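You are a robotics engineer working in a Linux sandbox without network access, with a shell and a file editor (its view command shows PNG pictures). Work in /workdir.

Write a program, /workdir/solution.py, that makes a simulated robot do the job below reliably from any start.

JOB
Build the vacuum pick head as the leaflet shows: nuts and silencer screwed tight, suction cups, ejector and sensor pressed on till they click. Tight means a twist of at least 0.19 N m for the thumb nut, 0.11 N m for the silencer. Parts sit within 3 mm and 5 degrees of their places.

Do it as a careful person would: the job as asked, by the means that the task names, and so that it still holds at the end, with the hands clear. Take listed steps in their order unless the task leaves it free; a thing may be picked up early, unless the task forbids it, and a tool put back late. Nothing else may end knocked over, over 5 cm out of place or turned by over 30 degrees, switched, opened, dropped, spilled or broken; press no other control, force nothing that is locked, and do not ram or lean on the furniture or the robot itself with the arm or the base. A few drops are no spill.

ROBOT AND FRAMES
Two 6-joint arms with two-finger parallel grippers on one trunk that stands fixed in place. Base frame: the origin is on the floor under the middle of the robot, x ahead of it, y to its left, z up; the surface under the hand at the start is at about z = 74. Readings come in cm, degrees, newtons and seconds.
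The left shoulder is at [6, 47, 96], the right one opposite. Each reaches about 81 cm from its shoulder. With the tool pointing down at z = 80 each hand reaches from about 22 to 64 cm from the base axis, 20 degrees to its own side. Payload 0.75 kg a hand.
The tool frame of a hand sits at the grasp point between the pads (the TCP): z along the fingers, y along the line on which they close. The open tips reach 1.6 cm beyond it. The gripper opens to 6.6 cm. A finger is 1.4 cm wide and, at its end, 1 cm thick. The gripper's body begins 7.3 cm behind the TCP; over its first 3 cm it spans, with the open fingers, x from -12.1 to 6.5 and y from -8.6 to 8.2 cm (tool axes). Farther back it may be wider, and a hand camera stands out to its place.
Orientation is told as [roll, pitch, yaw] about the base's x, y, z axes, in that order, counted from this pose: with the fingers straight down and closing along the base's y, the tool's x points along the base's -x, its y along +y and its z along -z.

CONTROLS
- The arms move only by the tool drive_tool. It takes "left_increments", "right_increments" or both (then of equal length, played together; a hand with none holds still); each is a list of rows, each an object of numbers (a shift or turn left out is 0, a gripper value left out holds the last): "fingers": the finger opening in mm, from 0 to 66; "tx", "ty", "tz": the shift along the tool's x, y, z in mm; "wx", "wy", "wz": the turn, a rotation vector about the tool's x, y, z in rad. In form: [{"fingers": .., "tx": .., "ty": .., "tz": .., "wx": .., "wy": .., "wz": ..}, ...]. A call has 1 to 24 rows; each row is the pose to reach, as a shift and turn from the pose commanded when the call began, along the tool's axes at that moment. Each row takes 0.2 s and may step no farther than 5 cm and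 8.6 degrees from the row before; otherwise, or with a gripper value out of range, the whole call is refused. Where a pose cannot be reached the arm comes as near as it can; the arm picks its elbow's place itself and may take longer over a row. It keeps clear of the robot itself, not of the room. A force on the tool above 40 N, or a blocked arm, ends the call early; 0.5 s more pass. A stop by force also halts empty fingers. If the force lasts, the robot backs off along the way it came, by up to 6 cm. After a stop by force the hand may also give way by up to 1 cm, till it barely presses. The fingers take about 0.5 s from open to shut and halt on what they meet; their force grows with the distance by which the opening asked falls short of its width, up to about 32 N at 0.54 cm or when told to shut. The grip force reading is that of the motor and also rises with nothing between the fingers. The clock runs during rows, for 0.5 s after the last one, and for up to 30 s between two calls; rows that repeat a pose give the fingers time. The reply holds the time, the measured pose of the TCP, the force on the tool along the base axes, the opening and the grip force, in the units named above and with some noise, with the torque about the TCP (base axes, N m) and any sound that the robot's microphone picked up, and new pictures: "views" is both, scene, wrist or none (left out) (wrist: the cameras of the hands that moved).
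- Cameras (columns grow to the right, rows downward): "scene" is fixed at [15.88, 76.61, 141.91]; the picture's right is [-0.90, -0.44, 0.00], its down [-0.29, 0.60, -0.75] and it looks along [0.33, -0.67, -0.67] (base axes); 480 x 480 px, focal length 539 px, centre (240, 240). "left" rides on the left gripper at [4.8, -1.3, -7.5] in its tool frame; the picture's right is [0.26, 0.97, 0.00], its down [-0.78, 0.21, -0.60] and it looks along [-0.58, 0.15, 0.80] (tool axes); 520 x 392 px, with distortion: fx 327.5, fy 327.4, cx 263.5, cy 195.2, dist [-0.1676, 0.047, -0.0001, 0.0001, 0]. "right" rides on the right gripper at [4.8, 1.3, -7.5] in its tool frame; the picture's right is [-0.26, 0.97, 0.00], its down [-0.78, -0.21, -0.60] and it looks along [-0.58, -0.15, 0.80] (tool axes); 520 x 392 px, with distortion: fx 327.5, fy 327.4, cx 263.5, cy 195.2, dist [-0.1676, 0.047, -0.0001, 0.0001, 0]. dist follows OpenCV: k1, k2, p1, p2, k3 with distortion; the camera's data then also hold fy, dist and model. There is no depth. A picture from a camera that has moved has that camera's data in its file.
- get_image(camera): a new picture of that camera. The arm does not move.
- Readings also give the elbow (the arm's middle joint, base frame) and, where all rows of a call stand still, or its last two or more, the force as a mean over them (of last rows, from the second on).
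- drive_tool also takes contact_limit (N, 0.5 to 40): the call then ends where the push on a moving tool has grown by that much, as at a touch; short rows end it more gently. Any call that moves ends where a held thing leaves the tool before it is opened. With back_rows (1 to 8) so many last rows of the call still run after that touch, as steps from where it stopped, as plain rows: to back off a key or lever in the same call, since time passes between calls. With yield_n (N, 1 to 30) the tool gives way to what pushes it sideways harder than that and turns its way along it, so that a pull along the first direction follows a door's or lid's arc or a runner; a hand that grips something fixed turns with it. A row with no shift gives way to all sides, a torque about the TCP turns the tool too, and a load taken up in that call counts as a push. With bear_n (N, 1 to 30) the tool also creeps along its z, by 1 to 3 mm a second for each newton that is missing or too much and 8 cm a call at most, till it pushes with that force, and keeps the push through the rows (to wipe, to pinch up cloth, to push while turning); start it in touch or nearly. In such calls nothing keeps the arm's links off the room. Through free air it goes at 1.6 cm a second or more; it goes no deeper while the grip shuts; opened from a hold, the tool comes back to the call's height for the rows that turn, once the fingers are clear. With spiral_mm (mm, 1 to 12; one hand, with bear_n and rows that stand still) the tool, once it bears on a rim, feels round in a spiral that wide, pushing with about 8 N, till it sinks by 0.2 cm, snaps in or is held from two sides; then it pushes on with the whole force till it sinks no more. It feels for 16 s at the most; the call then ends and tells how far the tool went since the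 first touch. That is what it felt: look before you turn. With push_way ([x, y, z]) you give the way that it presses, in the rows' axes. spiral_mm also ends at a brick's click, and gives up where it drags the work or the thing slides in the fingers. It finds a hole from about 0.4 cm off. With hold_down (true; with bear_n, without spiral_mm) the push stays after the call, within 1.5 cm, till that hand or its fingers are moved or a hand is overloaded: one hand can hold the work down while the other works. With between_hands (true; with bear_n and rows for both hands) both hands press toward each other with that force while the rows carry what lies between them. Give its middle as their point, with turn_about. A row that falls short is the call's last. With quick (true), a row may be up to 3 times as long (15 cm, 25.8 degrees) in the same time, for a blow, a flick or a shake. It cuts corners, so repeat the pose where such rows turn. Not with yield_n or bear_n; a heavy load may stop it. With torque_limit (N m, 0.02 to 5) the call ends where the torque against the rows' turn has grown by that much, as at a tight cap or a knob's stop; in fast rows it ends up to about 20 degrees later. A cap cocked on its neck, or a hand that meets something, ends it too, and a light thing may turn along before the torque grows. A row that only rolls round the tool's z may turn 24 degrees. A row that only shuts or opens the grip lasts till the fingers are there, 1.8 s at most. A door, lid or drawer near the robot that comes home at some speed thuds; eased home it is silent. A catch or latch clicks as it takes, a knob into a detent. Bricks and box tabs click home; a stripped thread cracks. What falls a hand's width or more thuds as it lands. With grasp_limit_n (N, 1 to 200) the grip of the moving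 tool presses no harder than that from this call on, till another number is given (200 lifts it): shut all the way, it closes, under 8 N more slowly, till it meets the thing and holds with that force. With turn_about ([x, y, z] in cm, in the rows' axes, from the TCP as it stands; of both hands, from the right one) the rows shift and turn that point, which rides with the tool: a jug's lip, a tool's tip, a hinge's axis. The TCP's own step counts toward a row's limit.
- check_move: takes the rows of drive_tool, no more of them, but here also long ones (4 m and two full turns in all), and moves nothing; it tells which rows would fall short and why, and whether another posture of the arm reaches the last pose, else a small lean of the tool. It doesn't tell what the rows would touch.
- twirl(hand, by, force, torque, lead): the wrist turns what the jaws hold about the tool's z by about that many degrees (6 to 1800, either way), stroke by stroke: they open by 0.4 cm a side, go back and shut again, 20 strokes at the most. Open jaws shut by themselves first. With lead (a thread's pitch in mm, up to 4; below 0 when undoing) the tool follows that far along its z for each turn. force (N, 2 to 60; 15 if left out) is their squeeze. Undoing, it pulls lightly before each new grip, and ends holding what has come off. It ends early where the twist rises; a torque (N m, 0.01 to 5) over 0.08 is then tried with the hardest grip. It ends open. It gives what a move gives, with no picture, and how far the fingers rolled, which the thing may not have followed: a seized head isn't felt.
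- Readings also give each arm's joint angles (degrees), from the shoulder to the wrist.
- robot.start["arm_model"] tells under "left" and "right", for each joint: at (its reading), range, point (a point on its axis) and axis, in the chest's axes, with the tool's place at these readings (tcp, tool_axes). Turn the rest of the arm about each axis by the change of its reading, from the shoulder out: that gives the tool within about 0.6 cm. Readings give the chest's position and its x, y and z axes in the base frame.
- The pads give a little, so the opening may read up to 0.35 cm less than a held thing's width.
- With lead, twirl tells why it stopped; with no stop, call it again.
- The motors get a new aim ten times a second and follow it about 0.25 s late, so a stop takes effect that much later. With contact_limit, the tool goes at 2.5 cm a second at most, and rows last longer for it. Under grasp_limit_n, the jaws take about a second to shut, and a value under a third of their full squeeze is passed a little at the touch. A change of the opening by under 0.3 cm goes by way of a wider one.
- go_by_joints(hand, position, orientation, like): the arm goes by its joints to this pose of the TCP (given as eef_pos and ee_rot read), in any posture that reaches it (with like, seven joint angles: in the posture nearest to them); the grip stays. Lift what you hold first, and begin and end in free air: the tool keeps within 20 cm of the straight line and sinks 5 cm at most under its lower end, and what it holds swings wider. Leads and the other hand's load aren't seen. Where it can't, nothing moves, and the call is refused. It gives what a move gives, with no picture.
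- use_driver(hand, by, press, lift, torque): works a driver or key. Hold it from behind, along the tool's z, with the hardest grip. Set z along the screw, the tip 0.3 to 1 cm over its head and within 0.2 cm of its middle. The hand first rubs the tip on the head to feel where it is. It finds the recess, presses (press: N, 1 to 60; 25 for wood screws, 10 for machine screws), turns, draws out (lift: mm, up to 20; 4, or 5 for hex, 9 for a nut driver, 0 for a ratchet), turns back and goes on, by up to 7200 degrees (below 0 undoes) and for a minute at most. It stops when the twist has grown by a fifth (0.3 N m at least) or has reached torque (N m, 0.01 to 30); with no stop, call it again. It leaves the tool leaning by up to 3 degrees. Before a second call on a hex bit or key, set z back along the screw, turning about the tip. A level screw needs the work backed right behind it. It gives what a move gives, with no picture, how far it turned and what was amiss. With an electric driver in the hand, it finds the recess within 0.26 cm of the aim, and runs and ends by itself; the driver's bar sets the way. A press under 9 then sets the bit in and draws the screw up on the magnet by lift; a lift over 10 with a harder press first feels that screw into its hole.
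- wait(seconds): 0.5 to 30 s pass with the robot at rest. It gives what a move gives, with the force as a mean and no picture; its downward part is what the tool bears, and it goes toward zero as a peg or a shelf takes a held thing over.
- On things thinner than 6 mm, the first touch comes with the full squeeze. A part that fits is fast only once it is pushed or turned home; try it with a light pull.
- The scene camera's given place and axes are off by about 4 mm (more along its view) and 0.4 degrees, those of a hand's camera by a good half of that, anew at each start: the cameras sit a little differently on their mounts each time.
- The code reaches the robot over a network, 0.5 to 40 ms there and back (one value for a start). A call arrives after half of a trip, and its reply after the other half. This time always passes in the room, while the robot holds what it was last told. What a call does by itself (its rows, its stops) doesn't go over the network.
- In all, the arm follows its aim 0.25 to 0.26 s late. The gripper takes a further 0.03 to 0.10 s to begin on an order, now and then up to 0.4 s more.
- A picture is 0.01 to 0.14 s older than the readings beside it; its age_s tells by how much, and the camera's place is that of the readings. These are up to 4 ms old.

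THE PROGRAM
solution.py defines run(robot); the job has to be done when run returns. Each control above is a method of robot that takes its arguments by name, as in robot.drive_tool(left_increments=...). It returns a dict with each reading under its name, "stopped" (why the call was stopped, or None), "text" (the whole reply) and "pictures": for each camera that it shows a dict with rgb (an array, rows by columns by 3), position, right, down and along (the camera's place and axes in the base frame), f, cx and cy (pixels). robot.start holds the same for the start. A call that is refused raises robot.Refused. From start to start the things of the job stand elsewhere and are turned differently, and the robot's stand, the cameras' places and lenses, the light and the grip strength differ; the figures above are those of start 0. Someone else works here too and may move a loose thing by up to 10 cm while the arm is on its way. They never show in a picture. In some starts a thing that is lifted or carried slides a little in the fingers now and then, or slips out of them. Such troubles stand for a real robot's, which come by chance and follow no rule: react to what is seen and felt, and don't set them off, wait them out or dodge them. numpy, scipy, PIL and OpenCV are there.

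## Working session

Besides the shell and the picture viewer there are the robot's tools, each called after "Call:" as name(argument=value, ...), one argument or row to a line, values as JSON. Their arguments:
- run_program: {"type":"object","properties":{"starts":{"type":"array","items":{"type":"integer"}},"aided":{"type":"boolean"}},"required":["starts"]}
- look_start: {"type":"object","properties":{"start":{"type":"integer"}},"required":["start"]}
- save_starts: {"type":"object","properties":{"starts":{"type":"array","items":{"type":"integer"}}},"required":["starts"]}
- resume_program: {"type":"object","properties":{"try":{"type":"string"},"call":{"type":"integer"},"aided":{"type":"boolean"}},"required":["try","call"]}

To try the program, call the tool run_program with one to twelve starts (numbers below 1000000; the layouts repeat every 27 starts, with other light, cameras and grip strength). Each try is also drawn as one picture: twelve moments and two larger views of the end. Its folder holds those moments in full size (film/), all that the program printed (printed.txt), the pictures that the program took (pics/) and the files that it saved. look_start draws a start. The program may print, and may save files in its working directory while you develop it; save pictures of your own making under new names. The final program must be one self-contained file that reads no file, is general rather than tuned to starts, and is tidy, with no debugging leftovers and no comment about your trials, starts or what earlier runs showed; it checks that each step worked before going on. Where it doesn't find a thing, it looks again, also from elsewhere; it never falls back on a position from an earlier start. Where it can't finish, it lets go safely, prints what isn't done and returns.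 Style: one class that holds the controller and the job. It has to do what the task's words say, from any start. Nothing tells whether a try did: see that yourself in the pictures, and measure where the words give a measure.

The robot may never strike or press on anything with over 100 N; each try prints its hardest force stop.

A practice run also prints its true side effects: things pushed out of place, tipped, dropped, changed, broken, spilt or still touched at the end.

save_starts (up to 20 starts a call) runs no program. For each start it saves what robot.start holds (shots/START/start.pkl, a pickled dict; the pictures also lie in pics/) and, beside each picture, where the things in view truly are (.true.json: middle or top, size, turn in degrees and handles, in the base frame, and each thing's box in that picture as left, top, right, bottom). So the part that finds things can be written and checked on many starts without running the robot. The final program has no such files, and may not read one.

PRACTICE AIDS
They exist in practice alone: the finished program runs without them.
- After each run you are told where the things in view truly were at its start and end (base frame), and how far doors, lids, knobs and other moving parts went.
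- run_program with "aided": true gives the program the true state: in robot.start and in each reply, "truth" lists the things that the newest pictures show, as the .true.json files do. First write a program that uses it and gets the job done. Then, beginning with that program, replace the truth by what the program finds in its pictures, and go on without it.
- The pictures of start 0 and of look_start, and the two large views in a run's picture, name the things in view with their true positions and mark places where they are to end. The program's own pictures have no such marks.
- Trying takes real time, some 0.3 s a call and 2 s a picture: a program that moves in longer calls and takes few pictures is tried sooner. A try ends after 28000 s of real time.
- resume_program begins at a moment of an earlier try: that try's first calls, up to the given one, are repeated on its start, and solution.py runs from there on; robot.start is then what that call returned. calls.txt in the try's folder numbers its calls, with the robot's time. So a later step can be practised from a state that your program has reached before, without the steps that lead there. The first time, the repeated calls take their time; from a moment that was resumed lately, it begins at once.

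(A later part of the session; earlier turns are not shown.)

```bash
cd /workdir && cat > t36.py <<'EOF'
"""true slides in the fingers against the fitted ones"""
import re,glob,sys,numpy as np
np.set_printoptions(precision=2,suppress=True)
for f in sorted(glob.glob(f'runs/{sys.argv[1]}_start*/notes.txt')):
    at=None
    for l in open(f):
        V=[np.array(x.split(),float) for x in re.findall(r'\[([-\d\. ]+)\]',l)[1:]] if ('at grasp' in l or ' load ' in l) else None
        if 'FETCH' in l or 'SHIFT' in l: what=l.split()[2]+' '+re.search(r'lean \S+',l).group(0)
        if 'at grasp' in l and len(V)>1: at=V[1]
        if ' load ' in l:
            w=re.sub(r'\[[^\]]*\]','',l).split(); ang,c,s=float(w[1]),int(w[2]),int(w[3]); up=float(w[4])>.3 and c>1.15*s+2
            dz=V[2][2]-at[2] if len(V)>2 else np.nan
            t=[int(x) for x in w[-1].split('/')] if '/' in w[-1] else (0,0)
            if up or abs(dz)>.33 or abs(t[0]-t[1])>3: print(f[9:-10],l.split()[0],what,'UPD' if up else '-',ang,V[0],c,s,w[4],'true dz %.2f'%dz,w[-1])
EOF
python3 t36.py 028
```

```text
start1 [96] stem lean 15/15 UPD 9.12 [ 0.22 -0.01 -0.  ] 31 21 1.0 true dz 0.00 0/0
start11 [109] stem lean 8/7 UPD -5.51 [-0.07  0.    0.15] 24 19 0.96 true dz -0.08 1/1
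start11 [139] stem lean 15/15 UPD -3.41 [-0.05 -0.   -0.07] 28 22 0.68 true dz 0.00 0/0
start12 [223] strip lean 0/31 - -0.05 [ 0.    0.01 -0.02] 72 72 0.65 true dz 0.53 29/0
start2 [586] ejector lean 0/0 UPD -2.09 [ 0.07 -0.01 -0.16] 61 50 0.98 true dz 0.04 1/0
start2 [607] ejector lean 0/0 UPD 0.15 [-0.02 -0.01  0.14] 63 43 1.0 true dz -0.27 1/0
start2 [729] cup lean 8/7 UPD -0.99 [-0.06  0.   -0.34] 43 3 0.98 true dz 0.40 1/0
start20 [118] stem lean 45/45 UPD -5.12 [-0.34  0.01  0.11] 44 18 0.8 true dz 0.09 5/0
start20 [273] strip lean 0/0 UPD 2.81 [0.04 0.01 0.26] 161 74 0.98 true dz -0.25 3/0
start23 [178] stem lean 8/8 UPD 5.48 [ 0.2  -0.   -0.16] 17 6 0.85 true dz 0.03 0/0
start23 [267] strip lean 8/5 - 0.0 [ 0.   -0.    0.01] 144 144 1.0 true dz 0.20 4/0
start25 [122] stem lean 8/7 UPD 0.85 [0.07 0.   0.27] 28 17 0.93 true dz -0.34 0/0
start25 [229] strip lean 0/0 UPD 4.81 [ 0.06 -0.01  0.47] 160 50 1.0 true dz -0.37 5/1
start25 [470] silencer lean 8/8 UPD 0.24 [ 0.04 -0.    0.21] 83 42 0.95 true dz -0.11 0/1
start25 [524] silencer lean 52/36 - -7.02 [ 0.06 -0.04  0.07] 60 52 0.61 true dz 0.33 178/0
start3 [122] stem lean 23/23 UPD -0.6 [0.09 0.02 0.2 ] 45 26 0.92 true dz -0.37 0/0
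start3 [791] cup lean 45/26 UPD 1.2 [ 0.19 -0.   -0.11] 60 20 1.0 true dz 0.31 1/1
start4 [279] nut lean 0/0 UPD 0.62 [0.04 0.01 0.71] 78 19 0.99 true dz -0.62 2/0
start4 [592] sensor lean 0/0 UPD 0.26 [0.05 0.01 0.08] 111 52 0.9 true dz 0.00 1/1
start7 [183] stem lean 30/30 UPD -7.18 [-0.19  0.02  0.07] 32 24 0.64 true dz -0.06 1/1
start7 [185] stem lean 30/30 UPD -1.17 [ 0.13 -0.02  0.34] 39 27 0.7 true dz -0.07 1/7
start7 [187] stem lean 30/30 UPD -10.05 [-0.2   0.01  0.07] 47 34 0.69 true dz 0.23 9/0
start7 [328] nut lean 0/0 UPD 0.74 [ 0.05 -0.    0.11] 75 25 0.96 true dz -0.13 1/0
start7 [560] ejector lean 23/22 UPD 0.79 [0.04 0.01 0.23] 39 7 0.91 true dz -0.21 2/0
start7 [638] cup lean 30/30 - -3.04 [-0.08 -0.   -0.05] 66 64 1.0 true dz 0.35 1/0
```

```bash
cd /workdir && ls && wc -l src/* && cat build.sh ed.py
```

```text
__pycache__
an1.py
an2.py
brief.sh
build.sh
calls.py
cc.py
ds.py
ed.py
exp.py
fn.sh
geo.py
lag.py
last.sh
m_body.py
m_fing.py
maps.py
meas.py
off.py
old
pics
pics.py
pk.py
rp.py
runs
shots
show.py
solution.py
src
start0
sv.py
t1.py
t10.py
t11.py
t12.py
t13.py
t14.py
t15.py
t16.py
t17.py
t18.py
t19.py
t2.py
t20.py
t21.py
t22.py
t23.py
t24.py
t25.py
t26.py
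t27.py
t28.py
t29.py
t3.py
t30.py
t31.py
t32.py
t33.py
t34.py
t35.py
t36.py
t4.py
t5.py
t6.py
t7.py
t8.py
t9.py
tau.py
tmp
tr.py
track.py
   172 src/a_base.py
   184 src/b_vision.py
   467 src/c_parts.py
   305 src/c_scene.py
   494 src/d_ctrl.py
   223 src/e_plan.py
   512 src/f_job.py
    17 src/x_probe.py
    90 src/z_dev.py
  2464 total
#!/bin/bash
# build.sh dev [extra parts] | final  -> solution.py
cd /workdir; out=solution.py; : > $out; mode=$1; shift
for p in a_base b_vision c_parts c_scene d_ctrl e_plan f_job "$@"; do cat src/$p.py >> $out; done
if [ "$mode" = final ]; then sed -i '/#D$/d' $out; else cat src/z_dev.py >> $out; fi
python3 -m py_compile $out && wc -l $out
def sub(part,*pairs):
    p=f'/workdir/src/{part}.py'; s=open(p).read()
    for a,b in zip(pairs[::2],pairs[1::2]):
        assert s.count(a)==1,(s.count(a),a[:80]); s=s.replace(a,b)
    open(p,'w').write(s)
def block(part,start,end,new):
    """replace from the line holding start up to (not including) the text end"""
    p=f'/workdir/src/{part}.py'; s=open(p).read()
    assert s.count(start)==1,(s.count(start),start); i=s.index(start); j=s.index(end,i+len(start)) if end else len(s)
    open(p,'w').write(s[:i]+new+s[j:])
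```

```bash
cd /workdir && cat src/a_base.py src/b_vision.py
```

```text
"""Builds the vacuum pick head with two soft arms, guided by their wrist cameras.

Lengths are in cm and angles in radians. Poses are 4 x 4 matrices in the base frame; small
motions are 6-vectors (turn, shift).
"""
from dataclasses import dataclass, replace
from functools import lru_cache, partial
from itertools import product

import cv2
import numpy as np
from scipy.spatial.transform import Rotation

DEG = np.pi / 180
HANDS = ("left", "right")
SIDE = {"left": 1, "right": -1}
TABLE = 74.0
UP = np.array([0.0, 0.0, 1.0])
TOOL_DOWN = np.diag([-1.0, 1.0, -1.0, 1.0])


# ---------------------------------------------------------------------------- rigid motions

def shift(x=0.0, y=0.0, z=0.0):
    pose = np.eye(4)
    pose[:3, 3] = x, y, z
    return pose


def turn(x=0.0, y=0.0, z=0.0):
    """The pose that turns by the rotation vector (x, y, z)."""
    pose = np.eye(4)
    pose[:3, :3] = cv2.Rodrigues(np.array([x, y, z], float))[0]
    return pose


def motion(vector):
    pose = turn(*vector[:3])
    pose[:3, 3] = vector[3:]
    return pose


def vector_of(pose):
    return np.r_[Rotation.from_matrix(pose[:3, :3]).as_rotvec(), pose[:3, 3]]


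def inverse(pose):
    result = np.eye(4)
    result[:3, :3] = pose[:3, :3].T
    result[:3, 3] = -pose[:3, :3].T @ pose[:3, 3]
    return result


def carry(pose, points):
    return np.asarray(points, float) @ pose[:3, :3].T + pose[:3, 3]


def carry_all(poses, points):
    """The points as each of many poses carries them."""
    return points @ np.swapaxes(poses[..., :3, :3], -1, -2) + poses[..., None, :3, 3]


def adjoint(pose):
    """Maps a small motion in the axes of the pose to the same motion in its parent's axes."""
    result = np.zeros((6, 6))
    result[:3, :3] = result[3:, 3:] = pose[:3, :3]
    result[3:, :3] = np.cross(pose[:3, 3], pose[:3, :3].T).T
    return result


def norm(vectors):
    return np.linalg.norm(vectors, axis=-1)


def unit(vectors):
    vectors = np.asarray(vectors, float)
    return vectors / np.maximum(norm(vectors), 1e-12)[..., None]


def wrap(angle):  #D
    return (angle + np.pi) % (2 * np.pi) - np.pi  #D
  #D
  #D
def excess(values, limit):
    return np.maximum(values - limit, 0)


def bearing(vector):
    return np.arctan2(vector[1], vector[0])


def angle_between(a, b):
    return np.arccos(np.clip(np.dot(unit(a), unit(b)), -1, 1))


def swing(a, b):
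    """The least turn that takes the direction a to the direction b."""
    return turn(*unit(np.cross(a, b)) * angle_between(a, b))


def flat_pose(x, y, yaw, z=TABLE):
    return shift(x, y, z) @ turn(z=yaw)


def flat_poses(places):
    """Poses on the table for an array whose last axis holds x, y and yaw."""
    x, y, yaw = np.moveaxis(places, -1, 0)
    poses = np.tile(shift(z=TABLE), (*x.shape, 1, 1))
    poses[..., 0, 0] = poses[..., 1, 1] = np.cos(yaw)
    poses[..., 1, 0], poses[..., 0, 1] = np.sin(yaw), -np.sin(yaw)
    poses[..., 0, 3], poses[..., 1, 3] = x, y
    return poses


def firmness(turns, shifts):
    """The information matrix of a pose known to these standard deviations."""
    return np.diag(1 / np.r_[np.broadcast_to(turns, 3), np.broadcast_to(shifts, 3)] ** 2)


def leaning_tool(x, y, z, yaw=0.0, lean=0.0):
    """A tool pose whose fingers point down, and ahead by the lean."""
    return flat_pose(x, y, yaw, z) @ turn(y=-lean) @ TOOL_DOWN


# ---------------------------------------------------------------------------- arm kinematics

UPPER_ARM, FOREARM, HAND_LENGTH, ELBOW_BEND = 30.59, 30.0, 19.98, 11.31 * DEG
UPRIGHT_REACH, LEANING_REACH = 58.5, 66.0
FLANGE = turn(y=-np.pi / 2) @ TOOL_DOWN
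JOINT_LOW = np.array([-130, -60, 28, -125, 14, -165]) * DEG
JOINT_HIGH = np.array([130, 68.5, 150, 125, 122, 165]) * DEG
JOINT_STIFFNESS = np.array([210, 460, 400, 60, 100, 24]) / DEG
SMALLEST_TRIM = np.array([0.025, 0.08, 0.08, 0.08, 0.08, 0.2]) * DEG
JOINT_SCATTER = np.array([0.2, 0.4, 0.7, 0.3, 0.4, 0.3]) * DEG


def arm_chain(shoulder, joints):
    """The tool's pose, and each joint's small motion per radian as a column, in base axes."""
    base = shift(*shoulder) @ turn(z=joints[0])
    elbow = base @ turn(y=joints[1] + ELBOW_BEND) @ shift(z=UPPER_ARM)
    wrist = elbow @ turn(y=joints[2] - ELBOW_BEND - np.pi / 2) @ shift(FOREARM) @ turn(joints[3])
    hand = wrist @ turn(y=joints[4]) @ turn(joints[5])
    links = ((base, 2), (base, 1), (elbow, 1), (wrist, 0), (wrist, 1), (hand, 0))
    axes = np.array([link[:3, column] for link, column in links])
    points = np.array([link[:3, 3] for link, _ in links])
    return hand @ shift(HAND_LENGTH) @ FLANGE, np.c_[axes, np.cross(points, axes)].T


def arm_joints(shoulder, tools):
    """The joints, elbow up and wrist bent down, for one or many tool poses; NaN out of reach."""
    x, y, z = np.moveaxis(tools[..., :3, 3] - HAND_LENGTH * tools[..., :3, 2] - shoulder, -1, 0)
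    azimuth, radius = np.arctan2(y, x), np.hypot(x, y)
    span = np.hypot(radius, z)
    cosine = (UPPER_ARM ** 2 + span ** 2 - FOREARM ** 2) / (2 * UPPER_ARM * span)
    upper = np.arctan2(z, radius) + np.arccos(np.where(cosine < 1, cosine, np.nan))
    lower = np.arctan2(z - UPPER_ARM * np.sin(upper), radius - UPPER_ARM * np.cos(upper))
    ahead = np.stack([np.cos(azimuth) * np.cos(lower), np.sin(azimuth) * np.cos(lower),
                      np.sin(lower)], -1)
    across = np.stack([-np.sin(azimuth), np.cos(azimuth), 0 * azimuth], -1)
    hand = np.stack([ahead, across, np.cross(ahead, across)], -2) @ tools[..., :3, :3]
    hand = hand @ FLANGE[:3, :3].T
    return np.stack([azimuth, np.pi / 2 - upper - ELBOW_BEND, upper + ELBOW_BEND - lower,
                     np.arctan2(hand[..., 1, 0], -hand[..., 2, 0]),
                     np.arccos(np.clip(hand[..., 0, 0], -1, 1)),
                     np.arctan2(hand[..., 0, 1], hand[..., 0, 2])], -1)


def joint_lead(joints, rising):
    """How far a joint's command must lead it, against friction and sag, to keep it moving."""
    radius = UPPER_ARM * np.sin(joints[1] + ELBOW_BEND) + FOREARM * np.sin(joints[1] + joints[2])
    return DEG * np.where(rising, [0.12, -0.1, 0.35, 0.12, 0.15, 0.15],
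                          [-0.12, -0.1 - 0.048 * radius, -0.35, -0.12, -0.15, -0.15])

# ---------------------------------------------------------------------------- pictures

BRIGHTER = np.array([0.58, 0.58, 0.58])
BLUER = np.array([-0.8, 0.0, 0.6])
ANY_STEP = np.zeros(3)


@dataclass
class Shot:
    """A picture with the table's grey scaled to 1, and the state of the arm that took it."""
    rgb: np.ndarray
    lens: tuple
    camera: np.ndarray
    hidden: np.ndarray
    hand: str = None
    joints: np.ndarray = None
    reading: np.ndarray = None
    gap: float = 0.0


@dataclass
class Fit:
    """A model's pose, what the edges tell of it, and what share and number of them match."""
    pose: np.ndarray
    information: np.ndarray
    share: float = 0.0
    count: int = 0


def project(lens, points):
    """Pixels of points given in the camera's axes; far off the picture for those out of view."""
    fx, fy, cx, cy, k1, k2 = lens
    plane = points[..., :2] / np.maximum(points[..., 2:], 0.2)
    square = np.minimum((plane ** 2).sum(-1, keepdims=True), 2.0)
    return plane * (1 + k1 * square + k2 * square ** 2) * (fx, fy) + (cx, cy)


def sight_lines(lens, pixels):
    fx, fy, cx, cy, k1, k2 = lens
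    plane = bent = (np.asarray(pixels, float) - (cx, cy)) / (fx, fy)
    for _ in range(10):
        square = (plane ** 2).sum(-1, keepdims=True)
        plane = bent / (1 + k1 * square + k2 * square ** 2)
    return np.concatenate([plane, np.ones_like(plane[..., :1])], -1)


def pixels_of(shot, points):
    return project(shot.lens, carry(inverse(shot.camera), points))


def on_level(shot, pixels, z):
    """Where the lines of sight through these pixels meet the level z."""
    lines = sight_lines(shot.lens, pixels) @ shot.camera[:3, :3].T
    eye = shot.camera[:3, 3]
    return eye + lines * (z - eye[2]) / np.minimum(lines[..., 2:], -1e-3)


def sample(image, pixels, outside=0.0):
    """The image's values at an (n, m, 2) array of pixels."""
    return cv2.remap(image, pixels.astype(np.float32), None, cv2.INTER_LINEAR,
                     borderMode=cv2.BORDER_CONSTANT, borderValue=(outside,) * 3)


def paint_hull(mask, pixels, value=1):
    corners = np.clip(pixels * 8, -2e4, 2e4).astype(np.int32)
    cv2.fillConvexPoly(mask, cv2.convexHull(corners), value, shift=3)


def grown(mask, pixels):
    return cv2.dilate(mask, np.ones((2 * pixels + 1,) * 2, np.uint8))


def top_view(shot, low, high, z, step):
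    """The picture redrawn as a map of the level z, indexed [x, y], and where it is known."""
    x, y = np.meshgrid(np.arange(low[0], high[0], step), np.arange(low[1], high[1], step),
                       indexing="ij")
    pixels = pixels_of(shot, np.stack([x, y, np.full_like(x, z)], -1))
    return sample(shot.rgb, pixels), sample(shot.hidden, pixels, 1) == 0


def trace_edges(shot, seen, tangents, steps, reach):
    """Looks for the picture's edge across each model edge, within reach pixels.

    Going to the left of its tangent, as seen by the camera, an edge must show the given step in
    colour. Returns the pixels found, the normals, which were in view and which were found.
    """
    pixels = project(shot.lens, seen)
    along = unit(project(shot.lens, seen + 0.01 * tangents) - pixels)
    normals = np.c_[along[:, 1], -along[:, 0]]
    pitch = max(0.5, reach / 12)
    offsets = np.arange(-round(reach / pitch) - 3, round(reach / pitch) + 4) * pitch
    track = pixels[:, None] + offsets[:, None] * normals[:, None]
    colours = sum(sample(shot.rgb, track + side * along[:, None]) for side in (-1, 0, 1)) / 3
    covered = sample(shot.hidden, track, 1) > 0
    change = colours[:, 4:] - colours[:, :-4]
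    strength = norm(change)
    wrong = np.einsum("nsc,nc->ns", change, steps) < 0.15 * strength * norm(steps)[:, None]
    tints = steps - steps.mean(1, keepdims=True)
    tinted = np.einsum("nsc,nc->ns", colours / (colours.mean(2, keepdims=True) + 0.1), tints)
    wrong &= tinted[:, 4:] - tinted[:, :-4] < 0.03
    middle = strength[:, 1:-1]
    peak = (middle >= strength[:, :-2]) & (middle > strength[:, 2:]) & (middle > 0.035)
    peak &= ~(wrong[:, 1:-1] | covered[:, 1:-5] | covered[:, 5:-1])
    merit = peak * np.sqrt(middle) * np.exp(-0.7 * (offsets[3:-3] / reach) ** 2)
    best, rows = merit.argmax(1), np.arange(len(seen))
    before, at, after = (strength[rows, best + i] for i in range(3))
    fine = 0.5 * (before - after) / np.minimum(before - 2 * at + after, -1e-9)
    found = pixels + (offsets[best + 3] + pitch * fine)[:, None] * normals
    centre = len(offsets) // 2
    in_view = ~covered[:, centre - 2:centre + 3].any(1) & (seen[:, 2] > 1)
    return found, normals, in_view, in_view & peak[rows, best]


def match_edges(shot, edges_of, pose, reach):
    """The model points that have a picture edge near them, those edges, and how many are in view."""
    local = inverse(shot.camera) @ pose
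    points, tangents, steps = edges_of(shot, pose)
    if not len(points):
        return points, points[:, :2], points[:, :2], 0
    found, normals, in_view, good = trace_edges(
        shot, carry(local, points), tangents @ local[:3, :3].T, steps, reach)
    return points[good], found[good], normals[good], in_view.sum()


def fit_model(shots, edges_of, guess, prior, reaches):
    """Moves a model till its edges lie on those of the pictures.

    edges_of(shot, pose) gives the points, tangents and colour steps of the edges that a shot
    would show; prior is the information that ties the pose to the guess.
    """
    fit = Fit(guess, np.zeros((6, 6)))
    for reach in reaches:
        matches = [match_edges(shot, edges_of, fit.pose, reach) for shot in shots]
        scale = max(0.4, reach / 4)
        for _ in range(3):
            fit.information, counts = np.zeros((6, 6)), []
            pull = -prior @ vector_of(inverse(guess) @ fit.pose)
            for shot, (points, found, normals, _) in zip(shots, matches):
                local = inverse(shot.camera) @ fit.pose
                seen = carry(local, points)
                pixels = project(shot.lens, seen)
                misses = ((found - pixels) * normals).sum(1)
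                nudged = project(shot.lens, seen + 1e-3 * local[:3, :3].T[:, None])
                slopes = ((nudged - pixels) * normals).sum(2).T / 1e-3
                slopes = np.c_[np.cross(points, slopes), slopes]
                weights = 1 / (scale ** 2 + misses ** 2)
                fit.information += slopes.T @ (slopes * weights[:, None])
                pull += slopes.T @ (weights * misses)
                allowed = 0.45 + 0.2 * reach + 0.025 * shot.lens[0] / norm(seen)
                counts.append(int((np.abs(misses) < allowed).sum()))
            fit.pose = fit.pose @ motion(np.linalg.solve(fit.information + prior, pull))
        fit.count = sum(counts)
        fit.share = np.mean([count / max(match[3], 20) for count, match in zip(counts, matches)])
    return fit


def line_edge(start, end, step, spacing=0.5):
    start, end = np.asarray(start, float), np.asarray(end, float)
    count = max(2, int(norm(end - start) / spacing))
    points = start + (end - start) * (np.arange(count)[:, None] + 1) / (count + 1)
    return points, np.tile(unit(end - start), (count, 1)), np.tile(step, (count, 1))


def circle_edge(centre, radius, step, count=20):
    """A level circle; step is the change of colour into it, seen from above."""
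    angles = np.arange(count) * 2 * np.pi / count
    spokes = np.c_[np.cos(angles), np.sin(angles), np.zeros(count)]
    return np.add(centre, radius * spokes), np.cross(UP, spokes), np.tile(step, (count, 1))


def rectangle_edges(low, high, z, step, spacing=0.5):
    corners = [(low[0], low[1], z), (high[0], low[1], z), (high[0], high[1], z),
               (low[0], high[1], z)]
    return [line_edge(corners[i - 1], corners[i], step, spacing) for i in range(4)]


def joined(edges):
    return tuple(np.concatenate(column) for column in zip(*edges))


def chosen(edges, which):
    return tuple(column[which] for column in edges)
```

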